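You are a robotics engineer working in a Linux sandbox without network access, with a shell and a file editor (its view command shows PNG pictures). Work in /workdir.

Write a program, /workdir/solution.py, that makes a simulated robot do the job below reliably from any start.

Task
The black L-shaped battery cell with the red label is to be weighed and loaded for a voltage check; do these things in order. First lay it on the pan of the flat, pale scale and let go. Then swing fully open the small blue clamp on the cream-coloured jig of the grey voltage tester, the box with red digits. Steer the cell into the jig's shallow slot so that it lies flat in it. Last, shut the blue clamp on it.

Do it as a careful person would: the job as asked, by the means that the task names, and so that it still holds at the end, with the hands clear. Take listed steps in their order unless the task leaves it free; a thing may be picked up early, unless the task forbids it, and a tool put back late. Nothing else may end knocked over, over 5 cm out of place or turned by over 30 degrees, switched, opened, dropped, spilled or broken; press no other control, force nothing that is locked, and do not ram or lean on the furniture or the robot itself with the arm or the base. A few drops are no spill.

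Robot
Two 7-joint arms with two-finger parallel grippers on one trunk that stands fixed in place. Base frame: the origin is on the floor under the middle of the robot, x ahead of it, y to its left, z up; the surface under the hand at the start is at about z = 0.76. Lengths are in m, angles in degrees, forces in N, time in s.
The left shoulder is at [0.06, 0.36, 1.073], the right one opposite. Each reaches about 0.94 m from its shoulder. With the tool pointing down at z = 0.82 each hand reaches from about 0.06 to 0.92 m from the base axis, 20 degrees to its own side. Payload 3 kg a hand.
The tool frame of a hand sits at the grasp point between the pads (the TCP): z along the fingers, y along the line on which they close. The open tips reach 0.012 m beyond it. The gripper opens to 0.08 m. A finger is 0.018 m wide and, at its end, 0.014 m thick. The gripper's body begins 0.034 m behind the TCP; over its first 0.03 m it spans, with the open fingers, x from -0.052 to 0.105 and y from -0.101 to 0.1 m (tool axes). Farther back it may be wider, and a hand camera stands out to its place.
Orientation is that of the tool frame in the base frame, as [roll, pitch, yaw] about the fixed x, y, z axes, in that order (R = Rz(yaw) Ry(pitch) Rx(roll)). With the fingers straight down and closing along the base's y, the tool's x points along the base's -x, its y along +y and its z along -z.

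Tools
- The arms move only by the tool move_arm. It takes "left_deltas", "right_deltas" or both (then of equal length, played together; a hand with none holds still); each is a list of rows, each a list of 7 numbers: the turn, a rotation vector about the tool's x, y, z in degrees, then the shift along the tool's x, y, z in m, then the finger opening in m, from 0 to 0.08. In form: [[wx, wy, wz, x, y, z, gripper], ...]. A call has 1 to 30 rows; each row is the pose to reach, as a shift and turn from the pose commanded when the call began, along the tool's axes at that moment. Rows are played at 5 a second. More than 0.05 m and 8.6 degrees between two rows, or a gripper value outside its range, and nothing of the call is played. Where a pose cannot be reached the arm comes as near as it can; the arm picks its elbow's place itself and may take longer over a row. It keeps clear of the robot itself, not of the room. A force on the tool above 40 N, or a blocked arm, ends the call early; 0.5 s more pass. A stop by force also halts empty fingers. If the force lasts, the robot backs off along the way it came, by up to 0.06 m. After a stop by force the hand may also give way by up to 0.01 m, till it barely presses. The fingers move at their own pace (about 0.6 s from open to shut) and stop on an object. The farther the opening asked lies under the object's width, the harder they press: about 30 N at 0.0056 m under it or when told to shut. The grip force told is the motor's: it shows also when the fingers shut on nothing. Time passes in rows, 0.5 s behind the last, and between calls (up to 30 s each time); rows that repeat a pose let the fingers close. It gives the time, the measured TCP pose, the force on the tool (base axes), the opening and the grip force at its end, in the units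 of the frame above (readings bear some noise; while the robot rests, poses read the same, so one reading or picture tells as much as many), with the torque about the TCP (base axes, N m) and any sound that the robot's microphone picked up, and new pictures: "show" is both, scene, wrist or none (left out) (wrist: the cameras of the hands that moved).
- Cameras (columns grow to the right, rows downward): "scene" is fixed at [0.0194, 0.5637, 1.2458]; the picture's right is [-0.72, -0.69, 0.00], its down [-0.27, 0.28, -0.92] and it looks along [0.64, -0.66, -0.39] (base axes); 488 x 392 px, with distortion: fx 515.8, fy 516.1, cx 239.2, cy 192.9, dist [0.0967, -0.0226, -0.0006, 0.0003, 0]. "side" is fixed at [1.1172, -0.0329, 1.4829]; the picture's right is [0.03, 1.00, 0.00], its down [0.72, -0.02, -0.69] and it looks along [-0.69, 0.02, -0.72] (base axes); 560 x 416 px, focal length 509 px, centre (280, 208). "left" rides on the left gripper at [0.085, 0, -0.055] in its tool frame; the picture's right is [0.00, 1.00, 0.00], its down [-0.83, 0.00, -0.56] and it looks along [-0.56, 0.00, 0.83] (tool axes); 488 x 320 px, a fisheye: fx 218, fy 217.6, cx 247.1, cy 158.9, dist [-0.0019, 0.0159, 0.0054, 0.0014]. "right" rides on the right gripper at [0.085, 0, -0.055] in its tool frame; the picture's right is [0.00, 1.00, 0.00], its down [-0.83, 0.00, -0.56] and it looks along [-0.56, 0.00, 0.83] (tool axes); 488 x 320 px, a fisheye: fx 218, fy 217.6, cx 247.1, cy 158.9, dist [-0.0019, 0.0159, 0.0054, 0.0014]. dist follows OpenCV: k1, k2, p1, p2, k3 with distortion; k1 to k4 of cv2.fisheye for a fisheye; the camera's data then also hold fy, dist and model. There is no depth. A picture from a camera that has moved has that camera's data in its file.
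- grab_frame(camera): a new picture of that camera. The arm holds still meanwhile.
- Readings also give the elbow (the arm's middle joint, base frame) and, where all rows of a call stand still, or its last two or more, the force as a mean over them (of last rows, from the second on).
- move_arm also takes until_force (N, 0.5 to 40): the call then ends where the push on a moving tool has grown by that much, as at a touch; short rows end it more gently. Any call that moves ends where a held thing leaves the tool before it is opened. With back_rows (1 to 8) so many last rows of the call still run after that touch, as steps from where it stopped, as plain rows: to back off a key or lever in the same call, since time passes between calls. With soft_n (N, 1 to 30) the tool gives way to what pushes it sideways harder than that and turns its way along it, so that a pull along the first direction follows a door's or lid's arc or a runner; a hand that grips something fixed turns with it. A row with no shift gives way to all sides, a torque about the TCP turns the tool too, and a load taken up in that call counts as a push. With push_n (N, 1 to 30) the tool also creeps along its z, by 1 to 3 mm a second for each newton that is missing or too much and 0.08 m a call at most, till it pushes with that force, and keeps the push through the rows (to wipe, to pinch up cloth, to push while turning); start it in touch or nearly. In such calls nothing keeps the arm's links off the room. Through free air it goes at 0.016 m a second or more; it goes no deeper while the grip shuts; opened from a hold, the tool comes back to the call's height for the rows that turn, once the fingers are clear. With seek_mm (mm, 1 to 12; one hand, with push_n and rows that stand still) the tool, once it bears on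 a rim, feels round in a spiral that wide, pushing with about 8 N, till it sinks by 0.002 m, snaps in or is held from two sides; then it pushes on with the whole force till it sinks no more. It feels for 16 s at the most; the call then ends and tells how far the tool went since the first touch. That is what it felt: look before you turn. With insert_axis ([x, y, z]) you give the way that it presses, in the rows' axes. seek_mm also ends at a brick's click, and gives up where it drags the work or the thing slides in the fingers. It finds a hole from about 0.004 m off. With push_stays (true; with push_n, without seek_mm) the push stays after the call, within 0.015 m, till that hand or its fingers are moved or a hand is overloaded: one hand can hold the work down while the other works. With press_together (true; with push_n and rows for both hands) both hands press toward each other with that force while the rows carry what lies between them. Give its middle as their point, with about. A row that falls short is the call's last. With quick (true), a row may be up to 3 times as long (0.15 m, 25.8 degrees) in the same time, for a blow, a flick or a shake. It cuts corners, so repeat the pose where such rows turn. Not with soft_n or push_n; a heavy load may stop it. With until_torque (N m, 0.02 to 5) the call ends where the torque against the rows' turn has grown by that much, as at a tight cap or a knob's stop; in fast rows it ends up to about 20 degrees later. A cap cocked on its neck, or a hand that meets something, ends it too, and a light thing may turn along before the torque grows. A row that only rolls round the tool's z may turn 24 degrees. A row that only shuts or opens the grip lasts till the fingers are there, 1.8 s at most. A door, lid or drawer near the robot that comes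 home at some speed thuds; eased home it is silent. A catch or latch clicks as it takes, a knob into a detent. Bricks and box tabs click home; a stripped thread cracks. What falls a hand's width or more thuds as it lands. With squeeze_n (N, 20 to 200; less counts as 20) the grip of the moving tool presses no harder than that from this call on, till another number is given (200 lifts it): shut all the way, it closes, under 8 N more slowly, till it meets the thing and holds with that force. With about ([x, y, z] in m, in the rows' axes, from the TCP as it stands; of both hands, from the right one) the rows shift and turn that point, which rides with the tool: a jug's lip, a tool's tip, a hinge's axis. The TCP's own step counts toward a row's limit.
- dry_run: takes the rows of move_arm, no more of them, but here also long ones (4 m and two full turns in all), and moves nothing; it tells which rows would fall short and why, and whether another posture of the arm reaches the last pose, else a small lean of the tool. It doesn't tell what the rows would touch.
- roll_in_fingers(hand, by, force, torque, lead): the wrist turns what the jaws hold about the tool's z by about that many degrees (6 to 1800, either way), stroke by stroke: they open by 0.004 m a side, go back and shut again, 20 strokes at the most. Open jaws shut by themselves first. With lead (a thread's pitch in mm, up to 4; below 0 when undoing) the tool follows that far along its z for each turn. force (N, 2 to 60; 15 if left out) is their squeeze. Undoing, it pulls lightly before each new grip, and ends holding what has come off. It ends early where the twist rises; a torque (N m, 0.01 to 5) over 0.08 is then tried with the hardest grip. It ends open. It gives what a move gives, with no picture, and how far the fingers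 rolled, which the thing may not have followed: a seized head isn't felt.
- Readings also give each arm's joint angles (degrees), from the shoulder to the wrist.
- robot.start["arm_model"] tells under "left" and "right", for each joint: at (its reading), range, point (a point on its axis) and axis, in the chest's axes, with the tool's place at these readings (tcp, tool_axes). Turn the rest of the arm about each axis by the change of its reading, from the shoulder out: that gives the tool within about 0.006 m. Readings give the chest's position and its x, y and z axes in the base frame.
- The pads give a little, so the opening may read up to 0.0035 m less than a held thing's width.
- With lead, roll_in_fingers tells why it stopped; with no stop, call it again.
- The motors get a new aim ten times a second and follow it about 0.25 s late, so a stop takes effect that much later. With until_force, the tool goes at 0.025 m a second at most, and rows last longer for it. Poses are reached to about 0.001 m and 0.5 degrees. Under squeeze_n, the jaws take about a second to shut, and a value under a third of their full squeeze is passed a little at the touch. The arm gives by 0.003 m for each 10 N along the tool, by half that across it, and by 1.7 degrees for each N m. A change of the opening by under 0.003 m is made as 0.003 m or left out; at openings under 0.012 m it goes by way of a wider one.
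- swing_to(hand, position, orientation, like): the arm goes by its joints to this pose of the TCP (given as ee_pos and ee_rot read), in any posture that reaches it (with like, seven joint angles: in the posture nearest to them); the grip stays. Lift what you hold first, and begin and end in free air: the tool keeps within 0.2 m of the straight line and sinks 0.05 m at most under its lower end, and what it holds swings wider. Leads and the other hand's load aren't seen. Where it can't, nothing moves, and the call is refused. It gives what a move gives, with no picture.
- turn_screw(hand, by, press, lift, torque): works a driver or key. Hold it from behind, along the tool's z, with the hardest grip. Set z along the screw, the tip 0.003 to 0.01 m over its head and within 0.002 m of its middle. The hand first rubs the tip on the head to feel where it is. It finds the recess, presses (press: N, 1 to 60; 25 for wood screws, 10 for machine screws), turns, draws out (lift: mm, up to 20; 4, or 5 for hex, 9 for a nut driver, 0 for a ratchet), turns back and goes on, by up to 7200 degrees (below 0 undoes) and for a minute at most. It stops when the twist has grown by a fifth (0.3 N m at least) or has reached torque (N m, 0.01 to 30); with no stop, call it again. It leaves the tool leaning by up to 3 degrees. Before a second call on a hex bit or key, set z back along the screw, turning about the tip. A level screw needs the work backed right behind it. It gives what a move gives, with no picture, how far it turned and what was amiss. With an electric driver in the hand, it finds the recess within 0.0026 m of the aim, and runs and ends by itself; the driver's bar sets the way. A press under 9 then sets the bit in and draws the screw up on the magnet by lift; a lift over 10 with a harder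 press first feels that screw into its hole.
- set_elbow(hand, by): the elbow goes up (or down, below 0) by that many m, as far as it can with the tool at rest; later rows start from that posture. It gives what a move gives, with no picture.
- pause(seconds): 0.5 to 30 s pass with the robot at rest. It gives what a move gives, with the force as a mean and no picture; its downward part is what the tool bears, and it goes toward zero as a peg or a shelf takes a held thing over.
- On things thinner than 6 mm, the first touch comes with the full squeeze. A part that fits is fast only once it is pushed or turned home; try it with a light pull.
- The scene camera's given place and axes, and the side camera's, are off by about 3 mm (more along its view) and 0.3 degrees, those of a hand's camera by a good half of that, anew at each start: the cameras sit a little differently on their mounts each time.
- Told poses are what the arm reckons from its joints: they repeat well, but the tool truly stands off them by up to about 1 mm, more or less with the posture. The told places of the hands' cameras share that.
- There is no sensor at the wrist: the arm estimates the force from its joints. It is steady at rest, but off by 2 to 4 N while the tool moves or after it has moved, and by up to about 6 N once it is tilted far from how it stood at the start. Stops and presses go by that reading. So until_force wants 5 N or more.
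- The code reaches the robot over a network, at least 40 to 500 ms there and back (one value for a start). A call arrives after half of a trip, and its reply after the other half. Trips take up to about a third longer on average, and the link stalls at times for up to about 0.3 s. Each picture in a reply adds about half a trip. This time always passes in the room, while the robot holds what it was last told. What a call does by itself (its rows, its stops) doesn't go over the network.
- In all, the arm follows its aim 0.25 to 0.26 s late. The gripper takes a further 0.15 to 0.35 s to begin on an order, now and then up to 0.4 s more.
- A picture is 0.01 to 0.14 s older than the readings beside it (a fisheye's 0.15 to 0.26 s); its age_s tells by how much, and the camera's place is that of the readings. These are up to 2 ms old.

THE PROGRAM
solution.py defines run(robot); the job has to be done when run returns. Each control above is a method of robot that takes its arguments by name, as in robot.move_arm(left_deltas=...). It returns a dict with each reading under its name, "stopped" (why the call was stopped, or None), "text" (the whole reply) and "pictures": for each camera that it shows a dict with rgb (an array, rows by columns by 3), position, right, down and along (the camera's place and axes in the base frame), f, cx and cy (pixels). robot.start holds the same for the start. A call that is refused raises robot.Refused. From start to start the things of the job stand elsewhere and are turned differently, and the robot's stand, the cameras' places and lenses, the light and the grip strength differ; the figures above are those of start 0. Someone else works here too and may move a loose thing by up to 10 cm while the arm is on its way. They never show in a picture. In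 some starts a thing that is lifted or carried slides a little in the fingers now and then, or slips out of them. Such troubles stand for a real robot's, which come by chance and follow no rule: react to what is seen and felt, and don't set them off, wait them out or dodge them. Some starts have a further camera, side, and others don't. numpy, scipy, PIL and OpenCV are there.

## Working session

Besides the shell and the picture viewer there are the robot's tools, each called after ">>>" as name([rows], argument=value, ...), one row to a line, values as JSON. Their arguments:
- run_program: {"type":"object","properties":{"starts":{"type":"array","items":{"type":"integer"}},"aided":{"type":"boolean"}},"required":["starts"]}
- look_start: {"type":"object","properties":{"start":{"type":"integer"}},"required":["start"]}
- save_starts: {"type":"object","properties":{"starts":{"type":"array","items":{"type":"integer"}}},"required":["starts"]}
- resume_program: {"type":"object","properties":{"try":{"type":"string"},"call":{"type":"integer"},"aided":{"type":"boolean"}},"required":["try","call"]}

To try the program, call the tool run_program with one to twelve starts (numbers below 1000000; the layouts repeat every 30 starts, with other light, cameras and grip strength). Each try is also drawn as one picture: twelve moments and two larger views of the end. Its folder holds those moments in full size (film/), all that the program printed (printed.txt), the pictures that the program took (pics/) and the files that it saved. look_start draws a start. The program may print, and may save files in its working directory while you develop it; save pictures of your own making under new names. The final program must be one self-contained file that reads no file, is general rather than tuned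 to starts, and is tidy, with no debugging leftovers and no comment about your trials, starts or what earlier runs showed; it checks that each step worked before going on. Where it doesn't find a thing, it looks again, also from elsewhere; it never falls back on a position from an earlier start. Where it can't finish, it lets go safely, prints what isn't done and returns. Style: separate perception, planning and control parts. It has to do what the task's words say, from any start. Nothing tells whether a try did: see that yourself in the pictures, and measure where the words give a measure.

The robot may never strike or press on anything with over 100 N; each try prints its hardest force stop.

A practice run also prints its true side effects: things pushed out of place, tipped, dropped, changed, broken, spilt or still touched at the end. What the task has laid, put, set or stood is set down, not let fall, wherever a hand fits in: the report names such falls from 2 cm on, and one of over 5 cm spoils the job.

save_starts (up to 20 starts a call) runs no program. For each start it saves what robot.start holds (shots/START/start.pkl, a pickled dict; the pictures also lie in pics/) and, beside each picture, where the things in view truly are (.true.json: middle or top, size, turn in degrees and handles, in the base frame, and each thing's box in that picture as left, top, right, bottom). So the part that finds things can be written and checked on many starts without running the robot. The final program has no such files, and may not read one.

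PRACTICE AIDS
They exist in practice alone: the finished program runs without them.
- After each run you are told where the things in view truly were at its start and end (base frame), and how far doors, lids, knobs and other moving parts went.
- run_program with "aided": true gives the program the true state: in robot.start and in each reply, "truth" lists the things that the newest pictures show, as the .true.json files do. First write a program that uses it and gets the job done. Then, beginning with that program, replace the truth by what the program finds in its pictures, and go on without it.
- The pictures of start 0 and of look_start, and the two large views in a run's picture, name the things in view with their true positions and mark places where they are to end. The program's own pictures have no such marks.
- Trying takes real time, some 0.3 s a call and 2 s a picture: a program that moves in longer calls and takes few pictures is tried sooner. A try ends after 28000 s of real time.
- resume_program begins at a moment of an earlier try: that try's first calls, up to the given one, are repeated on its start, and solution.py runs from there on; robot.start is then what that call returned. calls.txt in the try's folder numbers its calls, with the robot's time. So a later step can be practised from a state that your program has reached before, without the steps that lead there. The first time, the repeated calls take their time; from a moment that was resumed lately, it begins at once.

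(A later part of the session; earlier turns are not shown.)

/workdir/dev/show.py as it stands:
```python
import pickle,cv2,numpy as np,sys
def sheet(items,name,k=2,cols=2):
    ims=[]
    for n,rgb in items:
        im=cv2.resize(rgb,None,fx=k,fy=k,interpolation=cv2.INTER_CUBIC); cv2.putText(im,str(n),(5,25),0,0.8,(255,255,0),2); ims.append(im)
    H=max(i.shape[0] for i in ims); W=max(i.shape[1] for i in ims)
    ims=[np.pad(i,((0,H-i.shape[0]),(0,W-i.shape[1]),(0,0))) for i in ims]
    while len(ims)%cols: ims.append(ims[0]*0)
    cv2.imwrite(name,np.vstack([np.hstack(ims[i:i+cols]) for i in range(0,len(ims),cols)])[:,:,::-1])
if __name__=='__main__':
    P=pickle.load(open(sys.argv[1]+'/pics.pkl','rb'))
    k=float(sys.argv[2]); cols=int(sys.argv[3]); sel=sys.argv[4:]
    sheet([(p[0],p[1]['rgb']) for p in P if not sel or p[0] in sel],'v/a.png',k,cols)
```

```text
FAILED pick None 0.0 {'name': 'red-flagged battery cell', 'centre': [0.533, 0.166, 0.762], 'size': [0.098, 0.061, 0.004], 'yaw': 102.0, 'tilt': 0, 'foot_top_z': [0.76, 0.764]}
FAILED pick None 0.0 {'name': 'red-flagged battery cell', 'centre': [0.533, 0.166, 0.762], 'size': [0.098, 0.061, 0.004], 'yaw': 102.0, 'tilt': 0, 'foot_top_z': [0.76, 0.764]}
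FAILED pick None 0.0 {'name': 'red-flagged battery cell', 'centre': [0.533, 0.166, 0.762], 'size': [0.098, 0.061, 0.004], 'yaw': 102.0, 'tilt': 0, 'foot_top_z': [0.76, 0.764]}
FAILED pick None 0.0 {'name': 'red-flagged battery cell', 'centre': [0.533, 0.166, 0.762], 'size': [0.098, 0.061, 0.004], 'yaw': 102.0, 'tilt': 0, 'foot_top_z': [0.76, 0.764]}
held [ 286.4534 -103.7848   44.9538] 192.0 0
held [ 301.5591 -109.6487   46.9116] 192.2 0

start 4: the program ran to its end; ended at 141 s after 81 calls; force stops 0; side effects: none; picture: runs/006_start4/film.png
truly, at the start (base frame, m): red-flagged battery cell middle [0.481, -0.105, 0.762], turned 99.0 degrees; small steel-top scale pan top [0.718, 0.175, 0.778], turned -90.0 degrees; blue tester clamp middle [0.698, -0.211, 0.796], turned to -0.0 degrees (shut 0.0, open 62.0); tester jig top [0.65, -0.18, 0.778], turned -90.0 degrees; orange gauge lifter middle [0.638, 0.025, 0.828], slid to -0.0 (shut 0.0, open 0.02); small steel-top scale tare button middle [0.614, 0.12, 0.779], slid to -0.0 (shut 0.0, open 0.002); thickness gauge middle [0.675, 0.0, 0.855], turned -90.0 degrees; cell tabs middle [0.439, -0.08, 0.762], turned to -0.0 degrees (shut 0.0, open 20.0); battery cell middle [0.425, -0.575, 0.862], turned -88.0 degrees; battery cell middle [0.524, -0.573, 0.862], turned -89.0 degrees; battery cell middle [0.326, -0.578, 0.862], turned -89.0 degrees; cell tabs middle [0.463, -0.605, 0.863], turned to 17.4 degrees (shut 0.0, open 20.0); cell tabs middle [0.364, -0.607, 0.863], turned to 17.4 degrees (shut 0.0, open 20.0); small steel-top scale middle [0.7, 0.175, 0.769], turned -90.0 degrees; cell tray middle [0.426, -0.637, 0.861], turned -89.0 degrees; cell tabs middle [0.562, -0.603,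 0.863], turned to 17.4 degrees (shut 0.0, open 20.0)
truly, at the end (base frame, m): red-flagged battery cell middle [0.648, -0.18, 0.782], turned -90.0 degrees; small steel-top scale pan top [0.718, 0.175, 0.778], turned -90.0 degrees; blue tester clamp middle [0.698, -0.211, 0.796], turned to 0.8 degrees (shut 0.0, open 62.0); tester jig top [0.65, -0.18, 0.778], turned -90.0 degrees; cell tabs middle [0.685, -0.211, 0.78], turned to 3.6 degrees (shut 0.0, open 20.0); tester power switch middle [0.737, -0.128, 0.801], turned to 22.0 degrees (shut -22.0, open 22.0); thickness gauge middle [0.675, 0.0, 0.855], turned -90.0 degrees; orange gauge lifter middle [0.638, 0.025, 0.828], slid to -0.0 (shut 0.0, open 0.02); line breaker middle [0.917, -0.095, 0.82], turned to 22.0 degrees (shut -22.0, open 22.0); red air valve middle [0.944, -0.23, 0.953], turned to 0.0 degrees (shut 0.0, open 90.0); small steel-top scale tare button middle [0.614, 0.12, 0.779], slid to -0.0 (shut 0.0, open 0.002); battery cell middle [0.666, -0.565, 0.767], turned -88.0 degrees; small steel-top scale middle [0.7, 0.175, 0.769], turned -90.0 degrees; battery cell middle [0.524, -0.573, 0.862], turned -89.0 degrees; battery cell middle [0.765, -0.561, 0.767], turned -88.0 degrees; cell tabs middle [0.704, -0.594, 0.767], turned to -0.0 degrees (shut 0.0, open 20.0)
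truly, parts that move: blue tester clamp turns from 0 (shut) to 62 (open) degrees: -0 at the start, -0 to 62 on the way, 0.8 at the end; orange gauge lifter slides from 0 (shut) to 20 (open) mm: -0 at the start, -0 to -0 on the way, -0 at the end; small steel-top scale tare button slides from 0 (shut) to 2 (open) mm: -0 at the start, -0 to -0 on the way, -0 at the end; cell tabs turns from 0 (shut) to 20 (open) degrees: -0 at the start, -0 to -0 on the way, -0 at the end; cell tabs turns from 0 (shut) to 20 (open) degrees: 17.4 at the start, 17.4 to 17.4 on the way, 17.4 at the end; cell tabs turns from 0 (shut) to 20 (open) degrees: 17.4 at the start, 17.4 to 17.4 on the way, 17.4 at the end; cell tabs turns from 0 (shut) to 20 (open) degrees: 17.4 at the start, 17.4 to 17.4 on the way, 17.4 at the end; cell tabs turns from 0 (shut) to 20 (open) degrees: -0 at the start, -0.4 to 4 on the way, 4 at the end
held [-10.4801  12.2199  11.397 ] 0.0 0
held [-9.918  11.9718 11.1964] 0.0 0
held [-9.6176 12.1506 10.8168] 0.0 0

start 5: the program ran to its end; ended at 104 s after 80 calls; force stops 0; side effects: none; picture: runs/006_start5/film.png
truly, at the start (base frame, m): red-flagged battery cell middle [0.306, -0.003, 0.762], turned 75.0 degrees; small steel-top scale pan top [0.618, 0.225, 0.778], turned -90.0 degrees; blue tester clamp middle [0.598, -0.161, 0.796], turned to -0.0 degrees (shut 0.0, open 62.0); tester jig top [0.55, -0.13, 0.778], turned -90.0 degrees; gauge zero key middle [0.52, 0.05, 0.921], slid to -0.0 (shut 0.0, open 0.002); orange gauge lifter middle [0.538, 0.075, 0.828], slid to -0.0 (shut 0.0, open 0.02); thickness gauge middle [0.575, 0.05, 0.855], turned -90.0 degrees; small steel-top scale tare button middle [0.514, 0.17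, 0.779], slid to -0.0 (shut 0.0, open 0.002); small steel-top scale middle [0.6, 0.225, 0.769], turned -90.0 degrees; tester power switch middle [0.637, -0.078, 0.801], turned to 22.0 degrees (shut -22.0, open 22.0); red air valve middle [0.844, -0.18, 0.953], turned to 0.0 degrees (shut 0.0, open 90.0); battery cell middle [0.424, -0.523, 0.862], turned -89.0 degrees; cell tabs middle [0.462, -0.553, 0.863], turned to 17.4 degrees (shut 0.0, open 20.0); battery cell middle [0.566, -0.515, 0.767], turned -88.0 degrees; battery cell middle [0.665, -0.511, 0.767], turned -88.0 degrees; cell tabs middle [0.604, -0.544, 0.767], turned to -0.0 degrees (shut 0.0, open 20.0)
truly, at the end (base frame, m): red-flagged battery cell middle [0.55, -0.13, 0.78], turned -90.0 degrees; small steel-top scale pan top [0.618, 0.225, 0.778], turned -90.0 degrees; blue tester clamp middle [0.598, -0.161, 0.796], turned to 0.8 degrees (shut 0.0, open 62.0); tester jig top [0.55, -0.13, 0.778], turned -90.0 degrees; cell tabs middle [0.588, -0.16, 0.78], turned to -0.1 degrees (shut 0.0, open 20.0); tester power switch middle [0.637, -0.078, 0.801], turned to 22.0 degrees (shut -22.0, open 22.0); thickness gauge middle [0.575, 0.05, 0.855], turned -90.0 degrees; orange gauge lifter middle [0.538, 0.075, 0.828], slid to -0.0 (shut 0.0, open 0.02); line breaker middle [0.817, -0.045, 0.82], turned to 22.0 degrees (shut -22.0, open 22.0); small steel-top scale tare button middle [0.514, 0.17, 0.779], slid to -0.0 (shut 0.0, open 0.002); red air valve middle [0.844, -0.18, 0.953], turned to 0.0 degrees (shut 0.0, open 90.0); small steel-top scale middle [0.6, 0.225, 0.769], turned -90.0 degrees; battery cell middle [0.566, -0.515, 0.767], turned -88.0 degrees; cell tray middle [0.655, 0.475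, 0.766], turned -90.0 degrees; battery cell middle [0.424, -0.523, 0.862], turned -89.0 degrees; battery cell middle [0.665, -0.511, 0.767], turned -88.0 degrees
truly, parts that move: blue tester clamp turns from 0 (shut) to 62 (open) degrees: -0 at the start, -0 to 62 on the way, 0.8 at the end; gauge zero key slides from 0 (shut) to 2 (open) mm: -0 at the start, -0 to -0 on the way, -0 at the end; orange gauge lifter slides from 0 (shut) to 20 (open) mm: -0 at the start, -0 to -0 on the way, -0 at the end; small steel-top scale tare button slides from 0 (shut) to 2 (open) mm: -0 at the start, -0 to -0 on the way, -0 at the end; tester power switch turns from -22 (shut) to 22 (open) degrees: 22 at the start, 22 to 22 on the way, 22 at the end; red air valve turns from 0 (shut) to 90 (open) degrees: 0 at the start, 0 to 0 on the way, 0 at the end; cell tabs turns from 0 (shut) to 20 (open) degrees: 17.4 at the start, 17.4 to 17.4 on the way, 17.4 at the end; cell tabs turns from 0 (shut) to 20 (open) degrees: -0 at the start, -0 to -0 on the way, -0 at the end
held [-9.6394 12.666   9.9053] 0.0 0
held [-10.8789  12.119   10.4   ] 0.0 0
held [-10.8  13.1  10.4] 0.0 0

start 7: the program ran to its end; ended at 120 s after 100 calls; force stops 0; side effects: none; picture: runs/006_start7/film.png
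truly, at the start (base frame, m): red-flagged battery cell middle [0.411, 0.039, 0.762], turned 57.0 degrees; small steel-top scale pan top [0.768, 0.275, 0.778], turned -90.0 degrees; blue tester clamp middle [0.748, -0.111, 0.796], turned to -0.0 degrees (shut 0.0, open 62.0); tester jig top [0.7, -0.08, 0.778], turned -90.0 degrees; gauge zero key middle [0.67, 0.1, 0.921], slid to -0.0 (shut 0.0, open 0.002); battery cell middle [0.574, -0.473, 0.862], turned -89.0 degrees; battery cell middle [0.475, -0.475, 0.862], turned -88.0 degrees; cell tabs middle [0.612, -0.503, 0.863], turned to 17.4 degrees (shut 0.0, open 20.0); cell tabs middle [0.513, -0.505, 0.863], turned to 17.4 degrees (shut 0.0, open 20.0); orange gauge lifter middle [0.688, 0.125, 0.828], slid to -0.0 (shut 0.0, open 0.02); small steel-top scale tare button middle [0.664, 0.22, 0.779], slid to -0.0 (shut 0.0, open 0.002); cell tray middle [0.476, -0.537, 0.861], turned -89.0 degrees; cell tabs middle [0.414, -0.507, 0.863], turned to 17.4 degrees (shut 0.0, open 20.0); cell tray middle [0.476, -0.537, 0.852], turned -89.0 degrees; battery cell middle [0.376, -0.478, 0.862], turned -89.0 degrees; cell tray middle [0.476, -0.537, 0.842], turned -89.0 degrees
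truly, at the end (base frame, m): red-flagged battery cell middle [0.701, -0.079, 0.78], turned -90.0 degrees; small steel-top scale pan top [0.768, 0.275, 0.778], turned -90.0 degrees; blue tester clamp middle [0.748, -0.111, 0.796], turned to 0.8 degrees (shut 0.0, open 62.0); tester jig top [0.7, -0.08, 0.778], turned -90.0 degrees; cell tabs middle [0.739, -0.11, 0.78], turned to -0.1 degrees (shut 0.0, open 20.0); tester power switch middle [0.787, -0.028, 0.801], turned to 22.0 degrees (shut -22.0, open 22.0); thickness gauge middle [0.725, 0.1, 0.855], turned -90.0 degrees; orange gauge lifter middle [0.688, 0.125, 0.828], slid to -0.0 (shut 0.0, open 0.02); line breaker middle [0.967, 0.005, 0.82], turned to 22.0 degrees (shut -22.0, open 22.0); red air valve middle [0.994, -0.13, 0.953], turned to 0.0 degrees (shut 0.0, open 90.0); small steel-top scale tare button middle [0.664, 0.22, 0.779], slid to -0.0 (shut 0.0, open 0.002); battery cell middle [0.716, -0.465, 0.767], turned -88.0 degrees; small steel-top scale middle [0.75, 0.275, 0.769], turned -90.0 degrees; battery cell middle [0.574, -0.473, 0.862], turned -89.0 degrees; battery cell middle [0.815, -0.461, 0.767], turned -88.0 degrees; reject bin middle [1.0, 0.15, 0.79], turned -90.0 degrees
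truly, parts that move: blue tester clamp turns from 0 (shut) to 62 (open) degrees: -0 at the start, -0 to 62 on the way, 0.8 at the end; gauge zero key slides from 0 (shut) to 2 (open) mm: -0 at the start, -0 to -0 on the way, -0 at the end; cell tabs turns from 0 (shut) to 20 (open) degrees: 17.4 at the start, 17.4 to 17.4 on the way, 17.4 at the end; cell tabs turns from 0 (shut) to 20 (open) degrees: 17.4 at the start, 17.4 to 17.4 on the way, 17.4 at the end; orange gauge lifter slides from 0 (shut) to 20 (open) mm: -0 at the start, -0 to -0 on the way, -0 at the end; small steel-top scale tare button slides from 0 (shut) to 2 (open) mm: -0 at the start, -0 to -0 on the way, -0 at the end; cell tabs turns from 0 (shut) to 20 (open) degrees: 17.4 at the start, 17.4 to 17.4 on the way, 17.4 at the end; cell tabs turns from 0 (shut) to 20 (open) degrees: -0 at the start, -0 to -0 on the way, -0 at the end
held [-10.6949  13.3368  10.3581] 0.0 0
LOST stopped in row 5 (left hand): the held thing left the tool; the commanded pose is now the measured one 0.0079
{'name': 'red-flagged battery cell', 'centre': [0.701, 0.274, 0.78], 'size': [0.098, 0.061, 0.004], 'yaw': -84.0, 'tilt': 0, 'foot_top_z': [0.778, 0.782]}
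FAILED pick stopped in row 2 (left hand): the held thing left the tool; the commanded pose is now the measured one 0.0302 {'name': 'red-flagged battery cell', 'centre': [0.7, 0.275, 0.78], 'size': [0.098, 0.061, 0.004], 'yaw': -84.0, 'tilt': 0, 'foot_top_z': [0.778, 0.782]}
held [-10.46    12.4963   9.3382] 0.0 0
held [-10.06    11.9831  10.3616] 0.0 0

start 8: the program ran to its end; ended at 126 s after 79 calls; force stops 0; side effects: none; picture: runs/006_start8/film.png
truly, at the start (base frame, m): red-flagged battery cell middle [0.416, -0.191, 0.762], turned -80.0 degrees; small steel-top scale pan top [0.718, 0.175, 0.778], turned -90.0 degrees; blue tester clamp middle [0.698, -0.211, 0.796], turned to -0.0 degrees (shut 0.0, open 62.0); tester jig top [0.65, -0.18, 0.778], turned -90.0 degrees; gauge zero key middle [0.619, 0.0, 0.921], slid to -0.0 (shut 0.0, open 0.002); orange gauge lifter middle [0.638, 0.025, 0.828], slid to -0.0 (shut 0.0, open 0.02); small steel-top scale tare button middle [0.614, 0.12, 0.779], slid to -0.0 (shut 0.0, open 0.002); battery cell middle [0.425, -0.575, 0.862], turned -88.0 degrees; battery cell middle [0.524, -0.573, 0.862], turned -89.0 degrees; thickness gauge middle [0.675, 0.0, 0.855], turned -90.0 degrees; small steel-top scale middle [0.7, 0.175, 0.769], turned -90.0 degrees; cell tabs middle [0.463, -0.605, 0.863], turned to 17.4 degrees (shut 0.0, open 20.0); battery cell middle [0.327, -0.577, 0.862], turned -88.0 degrees; cell tabs middle [0.364, -0.607, 0.863], turned to 17.4 degrees (shut 0.0, open 20.0); cell tabs middle [0.562, -0.603, 0.863], turned to 17.4 degrees (shut 0.0, open 20.0); cell tray middle [0.426, -0.637, 0.861], turned -89.0 degrees
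truly, at the end (base frame, m): red-flagged battery cell middle [0.649, -0.18, 0.78], turned -90.0 degrees; small steel-top scale pan top [0.718, 0.175, 0.778], turned -90.0 degrees; blue tester clamp middle [0.698, -0.211, 0.796], turned to 0.8 degrees (shut 0.0, open 62.0); tester jig top [0.65, -0.18, 0.778], turned -90.0 degrees; cell tabs middle [0.687, -0.211, 0.78], turned to -0.1 degrees (shut 0.0, open 20.0); tester power switch middle [0.737, -0.128, 0.801], turned to 22.0 degrees (shut -22.0, open 22.0); thickness gauge middle [0.675, 0.0, 0.855], turned -90.0 degrees; orange gauge lifter middle [0.638, 0.025, 0.828], slid to -0.0 (shut 0.0, open 0.02); line breaker middle [0.917, -0.095, 0.82], turned to 22.0 degrees (shut -22.0, open 22.0); small steel-top scale tare button middle [0.614, 0.12, 0.779], slid to -0.0 (shut 0.0, open 0.002); battery cell middle [0.666, -0.564, 0.767], turned -88.0 degrees; small steel-top scale middle [0.7, 0.175, 0.769], turned -90.0 degrees; battery cell middle [0.524, -0.573, 0.862], turned -89.0 degrees; battery cell middle [0.765, -0.561, 0.767], turned -88.0 degrees; reject bin middle [0.95, 0.05, 0.79], turned -90.0 degrees; cell tabs middle [0.704, -0.594, 0.767], turned to -0.0 degrees (shut 0.0, open 20.0)
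truly, parts that move: blue tester clamp turns from 0 (shut) to 62 (open) degrees: -0 at the start, -0 to 62 on the way, 0.8 at the end; gauge zero key slides from 0 (shut) to 2 (open) mm: -0 at the start, -0 to -0 on the way, -0 at the end; orange gauge lifter slides from 0 (shut) to 20 (open) mm: -0 at the start, -0 to -0 on the way, -0 at the end; small steel-top scale tare button slides from 0 (shut) to 2 (open) mm: -0 at the start, -0 to -0 on the way, -0 at the end; cell tabs turns from 0 (shut) to 20 (open) degrees: 17.4 at the start, 17.4 to 17.4 on the way, 17.4 at the end; cell tabs turns from 0 (shut) to 20 (open) degrees: 17.4 at the start, 17.4 to 17.4 on the way, 17.4 at the end; cell tabs turns from 0 (shut) to 20 (open) degrees: 17.4 at the start, 17.4 to 17.4 on the way, 17.4 at the end; cell tabs turns from 0 (shut) to 20 (open) degrees: -0 at the start, -0.3 to 1.3 on the way, -0.1 at the end
held [-9.5216 12.3834  9.8   ] 0.0 0
held [-9.675  12.1682  9.8407] 0.0 0
held [-10.0729  12.3668   9.0393] 0.0 0

start 9: the program ran to its end; ended at 103 s after 85 calls; force stops 0; side effects: none; picture: runs/006_start9/film.png
truly, at the start (base frame, m): red-flagged battery cell middle [0.516, -0.132, 0.762], turned -169.0 degrees; small steel-top scale pan top [0.718, 0.225, 0.778], turned -90.0 degrees; blue tester clamp middle [0.698, -0.161, 0.796], turned to -0.0 degrees (shut 0.0, open 62.0); tester jig top [0.65, -0.13, 0.778], turned -90.0 degrees; gauge zero key middle [0.62, 0.05, 0.921], slid to -0.0 (shut 0.0, open 0.002); orange gauge lifter middle [0.638, 0.075, 0.828], slid to -0.0 (shut 0.0, open 0.02); small steel-top scale tare button middle [0.614, 0.17, 0.779], slid to -0.0 (shut 0.0, open 0.002); thickness gauge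 middle [0.675, 0.05, 0.855], turned -90.0 degrees; small steel-top scale middle [0.7, 0.225, 0.769], turned -90.0 degrees; battery cell middle [0.524, -0.523, 0.862], turned -89.0 degrees; cell tabs middle [0.562, -0.553, 0.863], turned to 17.4 degrees (shut 0.0, open 20.0); cell tabs middle [0.463, -0.555, 0.863], turned to 17.4 degrees (shut 0.0, open 20.0); cell tabs middle [0.493, -0.175, 0.762], turned to -0.0 degrees (shut 0.0, open 20.0); red air valve middle [0.944, -0.18, 0.953], turned to 0.0 degrees (shut 0.0, open 90.0); battery cell middle [0.425, -0.525, 0.862], turned -88.0 degrees; tester power switch middle [0.737, -0.078, 0.801], turned to 22.0 degrees (shut -22.0, open 22.0)
truly, at the end (base frame, m): red-flagged battery cell middle [0.647, -0.13, 0.782], turned -90.0 degrees; small steel-top scale pan top [0.718, 0.225, 0.778], turned -90.0 degrees; blue tester clamp middle [0.698, -0.161, 0.796], turned to 0.8 degrees (shut 0.0, open 62.0); tester jig top [0.65, -0.13, 0.778], turned -90.0 degrees; cell tabs middle [0.684, -0.16, 0.78], turned to 3.6 degrees (shut 0.0, open 20.0); tester power switch middle [0.737, -0.078, 0.801], turned to 22.0 degrees (shut -22.0, open 22.0); thickness gauge middle [0.675, 0.05, 0.855], turned -90.0 degrees; orange gauge lifter middle [0.638, 0.075, 0.828], slid to -0.0 (shut 0.0, open 0.02); line breaker middle [0.917, -0.045, 0.82], turned to 22.0 degrees (shut -22.0, open 22.0); red air valve middle [0.944, -0.18, 0.953], turned to 0.0 degrees (shut 0.0, open 90.0); small steel-top scale tare button middle [0.614, 0.17, 0.779], slid to -0.0 (shut 0.0, open 0.002); small steel-top scale middle [0.7, 0.225, 0.769], turned -90.0 degrees; battery cell middle [0.666, -0.515, 0.767], turned -88.0 degrees; battery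 cell middle [0.524, -0.523, 0.862], turned -89.0 degrees; battery cell middle [0.765, -0.511, 0.767], turned -88.0 degrees; reject bin middle [0.95, 0.1, 0.79], turned -90.0 degrees
truly, parts that move: blue tester clamp turns from 0 (shut) to 62 (open) degrees: -0 at the start, -0 to 62 on the way, 0.8 at the end; gauge zero key slides from 0 (shut) to 2 (open) mm: -0 at the start, -0 to -0 on the way, -0 at the end; orange gauge lifter slides from 0 (shut) to 20 (open) mm: -0 at the start, -0 to -0 on the way, -0 at the end; small steel-top scale tare button slides from 0 (shut) to 2 (open) mm: -0 at the start, -0 to -0 on the way, -0 at the end; cell tabs turns from 0 (shut) to 20 (open) degrees: 17.4 at the start, 17.4 to 17.4 on the way, 17.4 at the end; cell tabs turns from 0 (shut) to 20 (open) degrees: 17.4 at the start, 17.4 to 17.4 on the way, 17.4 at the end; cell tabs turns from 0 (shut) to 20 (open) degrees: -0 at the start, -0 to -0 on the way, -0 at the end; red air valve turns from 0 (shut) to 90 (open) degrees: 0 at the start, 0 to 0 on the way, 0 at the end
MOVED before near [ 0.516 -0.132  0.762] {'name': 'red-flagged battery cell', 'centre': [0.506, -0.07, 0.762], 'size': [0.098, 0.061, 0.004], 'yaw': -162.0, 'tilt': 0, 'foot_top_z': [0.76, 0.764]}
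held [-9.3452 11.9686  9.9955] 0.0 0
held [-10.4767  13.2372  10.3781] 0.0 0
held [-10.984   12.0402  10.1787] 0.0 0

start 16: the program ran to its end; ended at 159 s after 104 calls; force stops 0; side effects: none; picture: runs/006_start16/film.png
truly, at the start (base frame, m): red-flagged battery cell middle [0.484, -0.168, 0.762], turned 129.0 degrees; small steel-top scale pan top [0.718, 0.225, 0.778], turned -90.0 degrees; blue tester clamp middle [0.698, -0.161, 0.796], turned to -0.0 degrees (shut 0.0, open 62.0); tester jig top [0.65, -0.13, 0.778], turned -90.0 degrees; gauge zero key middle [0.62, 0.05, 0.921], slid to -0.0 (shut 0.0, open 0.002); orange gauge lifter middle [0.638, 0.075, 0.828], slid to -0.0 (shut 0.0, open 0.02); battery cell middle [0.524, -0.523, 0.862], turned -89.0 degrees; cell tabs middle [0.562, -0.553, 0.863], turned to 17.4 degrees (shut 0.0, open 20.0); small steel-top scale tare button middle [0.614, 0.17, 0.779], slid to -0.0 (shut 0.0, open 0.002); thickness gauge middle [0.675, 0.05, 0.855], turned -90.0 degrees; cell tabs middle [0.463, -0.555, 0.863], turned to 17.4 degrees (shut 0.0, open 20.0); battery cell middle [0.425, -0.525, 0.862], turned -88.0 degrees; battery cell middle [0.666, -0.515, 0.767], turned -88.0 degrees; cell tabs middle [0.436, -0.168, 0.762], turned to -0.0 degrees (shut 0.0, open 20.0); small steel-top scale middle [0.7, 0.225, 0.769], turned -90.0 degrees; tester power switch middle [0.737, -0.078, 0.801], turned to 22.0 degrees (shut -22.0, open 22.0)
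truly, at the end (base frame, m): red-flagged battery cell middle [0.65, -0.13, 0.78], turned -90.0 degrees; small steel-top scale pan top [0.718, 0.225, 0.778], turned -90.0 degrees; blue tester clamp middle [0.698, -0.161, 0.796], turned to 0.8 degrees (shut 0.0, open 62.0); tester jig top [0.65, -0.13, 0.778], turned -90.0 degrees; cell tabs middle [0.687, -0.161, 0.78], turned to -0.1 degrees (shut 0.0, open 20.0); tester power switch middle [0.737, -0.078, 0.801], turned to 22.0 degrees (shut -22.0, open 22.0); gauge zero key middle [0.62, 0.05, 0.921], slid to -0.0 (shut 0.0, open 0.002); thickness gauge middle [0.675, 0.05, 0.855], turned -90.0 degrees; orange gauge lifter middle [0.638, 0.075, 0.828], slid to -0.0 (shut 0.0, open 0.02); line breaker middle [0.917, -0.045, 0.82], turned to 22.0 degrees (shut -22.0, open 22.0); red air valve middle [0.944, -0.18, 0.953], turned to 0.0 degrees (shut 0.0, open 90.0); small steel-top scale tare button middle [0.614, 0.17, 0.779], slid to -0.0 (shut 0.0, open 0.002); small steel-top scale middle [0.7, 0.225, 0.769], turned -90.0 degrees; battery cell middle [0.666, -0.515, 0.767], turned -88.0 degrees; battery cell middle [0.524, -0.523, 0.862], turned -89.0 degrees; battery cell middle [0.765, -0.511, 0.767], turned -88.0 degrees
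truly, parts that move: blue tester clamp turns from 0 (shut) to 62 (open) degrees: -0 at the start, -0 to 62 on the way, 0.8 at the end; gauge zero key slides from 0 (shut) to 2 (open) mm: -0 at the start, -0 to -0 on the way, -0 at the end; orange gauge lifter slides from 0 (shut) to 20 (open) mm: -0 at the start, -0 to -0 on the way, -0 at the end; cell tabs turns from 0 (shut) to 20 (open) degrees: 17.4 at the start, 17.4 to 17.4 on the way, 17.4 at the end; small steel-top scale tare button slides from 0 (shut) to 2 (open) mm: -0 at the start, -0 to -0 on the way, -0 at the end; cell tabs turns from 0 (shut) to 20 (open) degrees: 17.4 at the start, 17.4 to 17.4 on the way, 17.4 at the end; cell tabs turns from 0 (shut) to 20 (open) degrees: -0 at the start, -0 to -0 on the way, -0 at the end; tester power switch turns from -22 (shut) to 22 (open) degrees: 22 at the start, 22 to 22 on the way, 22 at the end
LOST stopped in row 5 (left hand): the held thing left the tool; the commanded pose is now the measured one 0.0048
{'name': 'red-flagged battery cell', 'centre': [0.452, -0.121, 0.762], 'size': [0.098, 0.061, 0.004], 'yaw': 148.0, 'tilt': 0, 'foot_top_z': [0.76, 0.764]}
LOST stopped in row 11 (left hand): the held thing left the tool; the commanded pose is now the measured one 0.0174
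{'name': 'red-flagged battery cell', 'centre': [0.459, 0.057, 0.762], 'size': [0.098, 0.061, 0.004], 'yaw': -146.0, 'tilt': 0, 'foot_top_z': [0.76, 0.764]}
held [-9.3785 12.3164 11.3   ] 0.0 0
held [-9.5    13.4169  9.6766] 0.0 0
held [-9.1 12.7 10.7] 0.0 0

start 18: the program ran to its end; ended at 132 s after 80 calls; force stops 0; side effects: none; picture: runs/006_start18/film.png
truly, at the start (base frame, m): red-flagged battery cell middle [0.438, 0.258, 0.762], turned -171.0 degrees; small steel-top scale pan top [0.768, 0.225, 0.778], turned -90.0 degrees; blue tester clamp middle [0.748, -0.161, 0.796], turned to -0.0 degrees (shut 0.0, open 62.0); tester jig top [0.7, -0.13, 0.778], turned -90.0 degrees; gauge zero key middle [0.67, 0.05, 0.921], slid to -0.0 (shut 0.0, open 0.002); orange gauge lifter middle [0.688, 0.075, 0.828], slid to -0.0 (shut 0.0, open 0.02); small steel-top scale tare button middle [0.664, 0.17, 0.779], slid to -0.0 (shut 0.0, open 0.002); small steel-top scale middle [0.75, 0.225, 0.769], turned -90.0 degrees; battery cell middle [0.574, -0.523, 0.862], turned -89.0 degrees; tester power switch middle [0.787, -0.078, 0.801], turned to 22.0 degrees (shut -22.0, open 22.0); thickness gauge middle [0.725, 0.05, 0.855], turned -90.0 degrees; battery cell middle [0.475, -0.525, 0.862], turned -88.0 degrees; cell tabs middle [0.612, -0.553, 0.863], turned to 17.4 degrees (shut 0.0, open 20.0); cell tabs middle [0.513, -0.555, 0.863], turned to 17.4 degrees (shut 0.0, open 20.0); cell tray middle [0.476, -0.587, 0.861], turned -89.0 degrees; battery cell middle [0.376, -0.528, 0.862], turned -89.0 degrees
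truly, at the end (base frame, m): red-flagged battery cell middle [0.7, -0.13, 0.78], turned -90.0 degrees; small steel-top scale pan top [0.768, 0.225, 0.778], turned -90.0 degrees; blue tester clamp middle [0.748, -0.161, 0.796], turned to 0.8 degrees (shut 0.0, open 62.0); tester jig top [0.7, -0.13, 0.778], turned -90.0 degrees; cell tabs middle [0.737, -0.16, 0.78], turned to -0.1 degrees (shut 0.0, open 20.0); tester power switch middle [0.787, -0.078, 0.801], turned to 22.0 degrees (shut -22.0, open 22.0); thickness gauge middle [0.725, 0.05, 0.855], turned -90.0 degrees; orange gauge lifter middle [0.688, 0.075, 0.828], slid to -0.0 (shut 0.0, open 0.02); line breaker middle [0.967, -0.045, 0.82], turned to 22.0 degrees (shut -22.0, open 22.0); red air valve middle [0.994, -0.18, 0.953], turned to 0.0 degrees (shut 0.0, open 90.0); small steel-top scale tare button middle [0.664, 0.17, 0.779], slid to -0.0 (shut 0.0, open 0.002); battery cell middle [0.716, -0.515, 0.767], turned -88.0 degrees; small steel-top scale middle [0.75, 0.225, 0.769], turned -90.0 degrees; battery cell middle [0.574, -0.523, 0.862], turned -89.0 degrees; battery cell middle [0.815, -0.511, 0.767], turned -88.0 degrees; reject bin middle [1.0, 0.1, 0.79], turned -90.0 degrees
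truly, parts that move: blue tester clamp turns from 0 (shut) to 62 (open) degrees: -0 at the start, -0 to 62 on the way, 0.8 at the end; gauge zero key slides from 0 (shut) to 2 (open) mm: -0 at the start, -0 to -0 on the way, -0 at the end; orange gauge lifter slides from 0 (shut) to 20 (open) mm: -0 at the start, -0 to -0 on the way, -0 at the end; small steel-top scale tare button slides from 0 (shut) to 2 (open) mm: -0 at the start, -0 to -0 on the way, -0 at the end; tester power switch turns from -22 (shut) to 22 (open) degrees: 22 at the start, 22 to 22 on the way, 22 at the end; cell tabs turns from 0 (shut) to 20 (open) degrees: 17.4 at the start, 17.4 to 17.4 on the way, 17.4 at the end; cell tabs turns from 0 (shut) to 20 (open) degrees: 17.4 at the start, 17.4 to 17.4 on the way, 17.4 at the end; cell tabs turns from 0 (shut) to 20 (open) degrees: -0 at the start, -0 to -0 on the way, -0 at the end
held [-8.9831 12.583   9.7377] 0.0 0
held [-10.6783  12.4187  11.3   ] 0.0 2
held [-9.9776 12.8174 11.1   ] 0.0 2

start 23: the program ran to its end; ended at 105 s after 80 calls; force stops 0; side effects: none; picture: runs/006_start23/film.png
truly, at the start (base frame, m): red-flagged battery cell middle [0.338, -0.175, 0.762], turned -171.0 degrees; small steel-top scale pan top [0.668, 0.175, 0.778], turned -90.0 degrees; blue tester clamp middle [0.648, -0.211, 0.796], turned to -0.0 degrees (shut 0.0, open 62.0); tester jig top [0.6, -0.18, 0.778], turned -90.0 degrees; gauge zero key middle [0.569, 0.0, 0.921], slid to -0.0 (shut 0.0, open 0.002); orange gauge lifter middle [0.588, 0.025, 0.828], slid to -0.0 (shut 0.0, open 0.02); small steel-top scale tare button middle [0.564, 0.12, 0.779], slid to -0.0 (shut 0.0, open 0.002); thickness gauge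 middle [0.625, 0.0, 0.855], turned -90.0 degrees; cell tabs middle [0.313, -0.217, 0.762], turned to -0.0 degrees (shut 0.0, open 20.0); small steel-top scale middle [0.65, 0.175, 0.769], turned -90.0 degrees; battery cell middle [0.474, -0.573, 0.862], turned -89.0 degrees; battery cell middle [0.375, -0.575, 0.862], turned -88.0 degrees; tester power switch middle [0.687, -0.128, 0.801], turned to 22.0 degrees (shut -22.0, open 22.0); cell tabs middle [0.512, -0.603, 0.863], turned to 17.4 degrees (shut 0.0, open 20.0); cell tabs middle [0.413, -0.605, 0.863], turned to 17.4 degrees (shut 0.0, open 20.0); cell tabs middle [0.314, -0.607, 0.863], turned to 17.4 degrees (shut 0.0, open 20.0)
truly, at the end (base frame, m): red-flagged battery cell middle [0.599, -0.181, 0.78], turned -90.0 degrees; small steel-top scale pan top [0.668, 0.175, 0.778], turned -90.0 degrees; blue tester clamp middle [0.648, -0.211, 0.796], turned to 0.8 degrees (shut 0.0, open 62.0); tester jig top [0.6, -0.18, 0.778], turned -90.0 degrees; cell tabs middle [0.636, -0.212, 0.78], turned to -0.1 degrees (shut 0.0, open 20.0); tester power switch middle [0.687, -0.128, 0.801], turned to 22.0 degrees (shut -22.0, open 22.0); thickness gauge middle [0.625, 0.0, 0.855], turned -90.0 degrees; orange gauge lifter middle [0.588, 0.025, 0.828], slid to -0.0 (shut 0.0, open 0.02); red air valve middle [0.894, -0.23, 0.953], turned to 0.0 degrees (shut 0.0, open 90.0); small steel-top scale tare button middle [0.564, 0.12, 0.779], slid to -0.0 (shut 0.0, open 0.002); small steel-top scale middle [0.65, 0.175, 0.769], turned -90.0 degrees; battery cell middle [0.616, -0.564, 0.767], turned -88.0 degrees; battery cell middle [0.474, -0.573, 0.862], turned -89.0 degrees; cell tray middle [0.705, 0.425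, 0.766], turned -90.0 degrees; battery cell middle [0.715, -0.561, 0.767], turned -88.0 degrees; reject bin middle [0.9, 0.05, 0.79], turned -90.0 degrees
truly, parts that move: blue tester clamp turns from 0 (shut) to 62 (open) degrees: -0 at the start, -0 to 62 on the way, 0.8 at the end; gauge zero key slides from 0 (shut) to 2 (open) mm: -0 at the start, -0 to -0 on the way, -0 at the end; orange gauge lifter slides from 0 (shut) to 20 (open) mm: -0 at the start, -0 to -0 on the way, -0 at the end; small steel-top scale tare button slides from 0 (shut) to 2 (open) mm: -0 at the start, -0 to -0 on the way, -0 at the end; cell tabs turns from 0 (shut) to 20 (open) degrees: -0 at the start, -0 to -0 on the way, -0 at the end; tester power switch turns from -22 (shut) to 22 (open) degrees: 22 at the start, 22 to 22 on the way, 22 at the end; cell tabs turns from 0 (shut) to 20 (open) degrees: 17.4 at the start, 17.4 to 17.4 on the way, 17.4 at the end; cell tabs turns from 0 (shut) to 20 (open) degrees: 17.4 at the start, 17.4 to 17.4 on the way, 17.4 at the end
held [-10.6047  12.1373  10.1557] 0.0 0
held [-10.0565  13.698   11.2415] 0.0 0
held [-10.1817  13.3816  10.5412] 0.0 0

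start 29: the program crashed; ended at 0 s after 1 calls; force stops 0; side effects: none; picture: runs/006_start29/film.png
truly, at the start (base frame, m): red-flagged battery cell middle [0.321, 0.251, 0.762], turned -155.0 degrees; small steel-top scale pan top [0.668, 0.275, 0.778], turned -90.0 degrees; blue tester clamp middle [0.648, -0.111, 0.796], turned to -0.0 degrees (shut 0.0, open 62.0); tester jig top [0.6, -0.08, 0.778], turned -90.0 degrees; gauge zero key middle [0.57, 0.1, 0.921], slid to -0.0 (shut 0.0, open 0.002); orange gauge lifter middle [0.588, 0.125, 0.828], slid to -0.0 (shut 0.0, open 0.02); small steel-top scale tare button middle [0.564, 0.22, 0.779], slid to -0.0 (shut 0.0, open 0.002); thickness gauge middle [0.625, 0.1, 0.855], turned -90.0 degrees; small steel-top scale middle [0.65, 0.275, 0.769], turned -90.0 degrees; cell tabs middle [0.309, 0.204, 0.762], turned to -0.0 degrees (shut 0.0, open 20.0); battery cell middle [0.474, -0.473, 0.862], turned -89.0 degrees; battery cell middle [0.375, -0.475, 0.862], turned -88.0 degrees; cell tabs middle [0.512, -0.503, 0.863], turned to 17.4 degrees (shut 0.0, open 20.0); cell tabs middle [0.413, -0.505, 0.863], turned to 17.4 degrees (shut 0.0, open 20.0); tester power switch middle [0.687, -0.028, 0.801], turned to 22.0 degrees (shut -22.0, open 22.0); cell tabs middle [0.314, -0.507, 0.863], turned to 17.4 degrees (shut 0.0, open 20.0)
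truly, at the end (base frame, m): red-flagged battery cell middle [0.321, 0.251, 0.762], turned -155.0 degrees; small steel-top scale pan top [0.668, 0.275, 0.778], turned -90.0 degrees; blue tester clamp middle [0.648, -0.111, 0.796], turned to -0.0 degrees (shut 0.0, open 62.0); tester jig top [0.6, -0.08, 0.778], turned -90.0 degrees; gauge zero key middle [0.57, 0.1, 0.921], slid to -0.0 (shut 0.0, open 0.002); orange gauge lifter middle [0.588, 0.125, 0.828], slid to -0.0 (shut 0.0, open 0.02); small steel-top scale tare button middle [0.564, 0.22, 0.779], slid to -0.0 (shut 0.0, open 0.002); thickness gauge middle [0.625, 0.1, 0.855], turned -90.0 degrees; small steel-top scale middle [0.65, 0.275, 0.769], turned -90.0 degrees; cell tabs middle [0.309, 0.204, 0.762], turned to -0.0 degrees (shut 0.0, open 20.0); battery cell middle [0.474, -0.473, 0.862], turned -89.0 degrees; battery cell middle [0.375, -0.475, 0.862], turned -88.0 degrees; cell tabs middle [0.512, -0.503, 0.863], turned to 17.4 degrees (shut 0.0, open 20.0); cell tabs middle [0.413, -0.505, 0.863], turned to 17.4 degrees (shut 0.0, open 20.0); tester power switch middle [0.687, -0.028, 0.801], turned to 22.0 degrees (shut -22.0, open 22.0); cell tabs middle [0.314, -0.507, 0.863], turned to 17.4 degrees (shut 0.0, open 20.0)
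truly, parts that move: blue tester clamp turns from 0 (shut) to 62 (open) degrees: -0 at the start, -0 to -0 on the way, -0 at the end; gauge zero key slides from 0 (shut) to 2 (open) mm: -0 at the start, -0 to -0 on the way, -0 at the end; orange gauge lifter slides from 0 (shut) to 20 (open) mm: -0 at the start, -0 to -0 on the way, -0 at the end; small steel-top scale tare button slides from 0 (shut) to 2 (open) mm: -0 at the start, -0 to -0 on the way, -0 at the end; cell tabs turns from 0 (shut) to 20 (open) degrees: -0 at the start, -0 to -0 on the way, -0 at the end; cell tabs turns from 0 (shut) to 20 (open) degrees: 17.4 at the start, 17.4 to 17.4 on the way, 17.4 at the end; cell tabs turns from 0 (shut) to 20 (open) degrees: 17.4 at the start, 17.4 to 17.4 on the way, 17.4 at the end; tester power switch turns from -22 (shut) to 22 (open) degrees: 22 at the start, 22 to 22 on the way, 22 at the end
Traceback (most recent call last):
  File "solution.py", line 7, in run
    R.go([0.45,-0.2,1.08],0,15); L.go([0.45,0.2,1.08],0,15); L.snap('surveyL'); R.snap('surveyR')
    ~~~~^^^^^^^^^^^^^^^^^^^^^^^
  File "/workdir/dev/base.py", line 53, in go
    r = s.play(poses,tag,**kw)
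  File "/workdir/dev/base.py", line 33, in play
    r = s.robot.move_arm(**{s.side+'_deltas': s.rows(poses)}, **kw)
Refused: 0.0801 is not a number from 0 to 0.08
```

```bash
cd /workdir && echo S3; grep -v '^    ' runs/006_start3/log.txt | sed -n 4,12p | cut -c1-330; echo S4; grep -v 'small\|blue' runs/006_start4/log.txt | grep -A12 'Bover' | cut -c1-220; echo S9;  grep -v 'small\|blue' runs/006_start9/log.txt | grep -A9 'Bover' | cut -c1-220; grep -h "touch" runs/006_start4/log.txt runs/006_start9/log.txt | cut -c1-100
```

```text
S3
left  t 11.9 p [0.5483 0.1592 0.9995] err [ 0.   0.2 -0.5] [0.1 0.2 0.2] F [0.2 0.6 1.1] op 0.0599 0.0 q [-74.6, -42.5, 88.1, 124.3, 47.2, 66.9, 91.8] None []
left above t 13.6 p [0.5481 0.1589 0.8521] err [-0.2 -0.1  0.1] [-0.   0.2  0. ] F [-0.2  0.7  1.7] op 0.0599 0.1 q [-88.1, -48.6, 110.2, 126.8, 61.9, 53.1, 84.4] None []
left near t 15.7 p [0.5482 0.1587 0.7899] err [-0.1 -0.3  2.9] [-0.  -0.3 -0.1] F [-3.4 -2.2 10.1] op 0.0596 0.1 q [-93.9, -53.5, 119.1, 124.9, 69.7, 48.3, 80.5] None []
left touch t 17.9 p [0.5491 0.1586 0.7901] err [ 0.8 -0.4 23.1] [ 0.1 -0.4 -0.1] F [-2.  -0.2  3.6] op 0.0599 0.1 q [-93.9, -53.7, 119.0, 124.8, 69.7, 48.4, 80.6] stopped in row 2 (left hand): the force on the tool changed by as much as was asked; the commanded pose now lies on the row's line, as far along as the tool got []
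left shut t 19.4 p [0.5481 0.1592 0.7895] err [-1.   0.6 -0.9] [0.1 0.5 0. ] F [-0.3 -0.4  0.5] op 0.0241 0.0 q [-94.1, -53.8, 119.0, 124.5, 69.0, 49.3, 81.0] None []
left lift t 20.7 p [0.548  0.1596 0.8072] err [-1.1  1.  -0.8] [0.1 0.4 0. ] F [-0.2 -0.2 -1.2] op 0.0 5.9 q [-92.5, -52.3, 116.5, 125.3, 67.0, 50.4, 81.8] None []
left  t 23.4 p [0.5488 0.1588 0.8674] err [-0.3  0.2 -0.6] [-0.1  0.3  0. ] F [ 0.   0.1 -0.4] op 0.0603 0.0 q [-86.7, -47.9, 107.8, 126.9, 60.4, 54.6, 85.0] None []
left above t 25.2 p [0.5478 0.16   0.8516] err [-0.5  1.  -0.4] [-0.1  0.3 -0.1] F [ 0.3 -0.3  0.9] op 0.0603 0.2 q [-88.1, -48.9, 110.1, 126.9, 62.2, 53.3, 84.0] None []
left near t 27.2 p [0.5476 0.1588 0.7898] err [-0.7 -0.2  2.8] [-0.1 -0.2 -0.1] F [-3.8 -1.4 10.9] op 0.0599 0.1 q [-93.7, -53.8, 118.9, 125.0, 69.8, 48.7, 80.5] None []
S4
    Bover red-f {'centre': [0.646, -0.18, 0.795], 'yaw': -90.0, 'tilt': 0, 'foot_top_z': [0.793, 0.798]}
left  t 107.7 p [ 0.6359 -0.1693  0.7998] err [-2.2  0.7  0.8] [-0.1  0.  -0.3] F [-0.4  0.1  0.2] op 0.035 22.3 q [45.7, 65.3, -5.6, 55.4, 5.9, 59.5, -49.9] None []
    hover red-f {'centre': [0.648, -0.179, 0.789], 'yaw': -90.0, 'tilt': 0, 'foot_top_z': [0.787, 0.791]}
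left touch t 110.5 p [ 0.6362 -0.1697  0.7948] err [-1.9  0.3  9.8] [ 0.   0.  -0.3] F [-1.2 -0.1  1.6] op 0.035 22.1 q [45.6, 66.1, -5.4, 54.6, 5.8, 59.5, -49.9] stopped in row 6 (left hand): the force on the tool chang
    seated red-f {'centre': [0.648, -0.18, 0.784], 'yaw': -90.0, 'tilt': 0, 'foot_top_z': [0.782, 0.786]}
left open t 112.9 p [ 0.6362 -0.1697  0.7949] err [ 0.   0.  -0.2] [0. 0. 0.] F [-1.4 -0.1  1.7] op 0.045 0.1 q [45.6, 66.1, -5.4, 54.6, 5.8, 59.5, -49.8] None []
left  t 114.9 p [ 0.6362 -0.1695  0.8543] err [ 0.   0.2 -0.8] [0.  0.1 0. ] F [-1.3  0.5  1.8] op 0.045 0.0 q [45.6, 60.0, -5.3, 56.9, 5.2, 63.4, -49.7] None []
    jup red-f {'centre': [0.648, -0.18, 0.782], 'yaw': -90.0, 'tilt': 4, 'foot_top_z': [0.778, 0.786]}
left  t 117.3 p [ 0.4495 -0.1695  0.8985] err [-0.5  0.2 -1.5] [-0.  -0.1  0.1] F [ 0.   0.2 -0.2] op 0.045 0.0 q [58.3, 30.3, -5.1, 102.4, 3.4, 47.4, -38.7] None []
left  t 120.8 p [0.4488 0.3    1.0498] err [-1.2  0.  -0.2] [-0.2  0.   0. ] F [-0.5 -2.   0.4] op 0.045 0.2 q [34.3, -28.3, -24.5, 148.0, -13.1, 58.7, -71.0] None []
right  t 123.7 p [ 0.6304 -0.2011  1.0059] err [ 0.4 -1.1 -2.1] [-0.2  0.1 -0.3] F [ 1.3 -1.8  1.5] op 0.0798 0.0 q [7.9, 11.5, 8.0, 113.7, -2.1, 55.1, 17.3] None []
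right  t 125.3 p [ 0.6407 -0.2018  0.8765] err [ 0.7 -1.8 -1.5] [-0.3  0.  -0.2] F [-0.8  0.1  0.7] op 0.0798 0.0 q [8.8, 24.6, 6.7, 115.9, -4.8, 39.9, 18.7] None []
    loaded red-f {'centre': [0.648, -0.18, 0.782], 'yaw': -90.0, 'tilt': 4, 'foot_top_z': [0.778, 0.786]}
S9
    Bover red-f {'centre': [0.647, -0.13, 0.796], 'yaw': -90.0, 'tilt': 0, 'foot_top_z': [0.794, 0.799]}
left  t 78.6 p [ 0.634  -0.1189  0.8001] err [-2.8  0.5  1.1] [-0.3 -0.1 -0.3] F [ 1.  -0.6 -1.2] op 0.0352 20.7 q [37.4, 55.7, 3.4, 73.1, -3.4, 50.9, -48.9] None []
    hover red-f {'centre': [0.646, -0.13, 0.79], 'yaw': -90.0, 'tilt': 0, 'foot_top_z': [0.787, 0.792]}
left touch t 80.5 p [ 0.6344 -0.1193  0.7945] err [-2.4  0.1  9.5] [-0.3 -0.1 -0.3] F [ 1.  -1.2  0.2] op 0.0352 21.1 q [37.4, 56.5, 3.4, 72.6, -3.5, 50.8, -48.8] stopped in row 6 (left hand): the force on the tool chang
    seated red-f {'centre': [0.647, -0.13, 0.784], 'yaw': -90.0, 'tilt': 0, 'foot_top_z': [0.782, 0.786]}
left open t 81.7 p [ 0.6342 -0.1184  0.7944] err [-0.2  0.9 -0.4] [0.2 0.1 0. ] F [ 1.1 -1.5  0. ] op 0.0451 0.1 q [37.5, 56.6, 3.3, 72.3, -3.6, 51.5, -48.7] None []
left  t 82.7 p [ 0.6339 -0.1186  0.8543] err [-0.5  0.7 -0.5] [0.2 0.1 0. ] F [ 2.2  0.  -1.7] op 0.0451 0.0 q [37.2, 50.6, 3.8, 73.8, -3.7, 55.9, -48.6] None []
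    jup red-f {'centre': [0.647, -0.13, 0.782], 'yaw': -90.0, 'tilt': 4, 'foot_top_z': [0.778, 0.786]}
left  t 84.4 p [ 0.4491 -0.1186  0.8994] err [-0.9  0.7 -0.6] [ 0.2 -0.1  0.1] F [ 0.4 -1.2  0. ] op 0.0451 0.1 q [43.9, 24.3, 7.4, 112.2, -4.7, 43.8, -36.2] None []
left  t 88.1 p [0.4501 0.299  1.0511] err [ 0.1 -1.   1.1] [0.3 0.1 0. ] F [ 0.2 -0.2  0.6] op 0.0451 0.0 q [22.5, -26.1, -12.9, 147.7, -6.9, 58.2, -75.8] None []
left touch t 22.3 p [ 0.497  -0.1134  0.7728] err [ 1.1 -0.6  5.8] [-0.   0.   0.1] F [-0.7 -0.1 -0.
left touch t 41.2 p [0.7045 0.1855 0.7909] err [0.  0.5 5.9] [ 0.  -0.   0.1] F [-1.9  0.1  1.4] op 
left touch t 91.7 p [0.7038 0.1847 0.7905] err [ 0.3 -0.3  5.5] [ 0.  -0.   0.1] F [-0.5  0.   0.9] 
left touch t 110.5 p [ 0.6362 -0.1697  0.7948] err [-1.9  0.3  9.8] [ 0.   0.  -0.3] F [-1.2 -0.1  1
left touch t 18.2 p [ 0.5111 -0.0537  0.7724] err [-0.2  0.4  5.4] [ 0.1 -0.1 -0.3] F [-1.6 -1.2  1.
left touch t 30.0 p [0.7036 0.235  0.7905] err [-0.9 -0.   5.5] [-0.   0.1  0.3] F [-0.5  0.   0.7] 
left touch t 68.1 p [0.7028 0.2364 0.7903] err [0.3 0.4 5.3] [-0.   0.1  0.3] F [-0.5 -1.2  0.8] op 
left touch t 80.5 p [ 0.6344 -0.1193  0.7945] err [-2.4  0.1  9.5] [-0.3 -0.1 -0.3] F [ 1.  -1.2  0.
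```

```bash
cd /workdir && python3 - <<'E'
import sys; sys.path.insert(0,'dev')
from show import *
L=lambda s:{p[0]:p for p in pickle.load(open(f'runs/006_start{s}/pics.pkl','rb'))}
it=[]
for s,ns in((3,['Aabove','Anear','surveyL']),(4,['hover','seated','loaded']),(9,['hover','seated','loaded'])):
    D=L(s); it+=[(f'{s} {n}',D[n][1]['rgb']) for n in ns]
sheet(it,'v/a.png',1.3,3)
E
```

```text
(no output)
```

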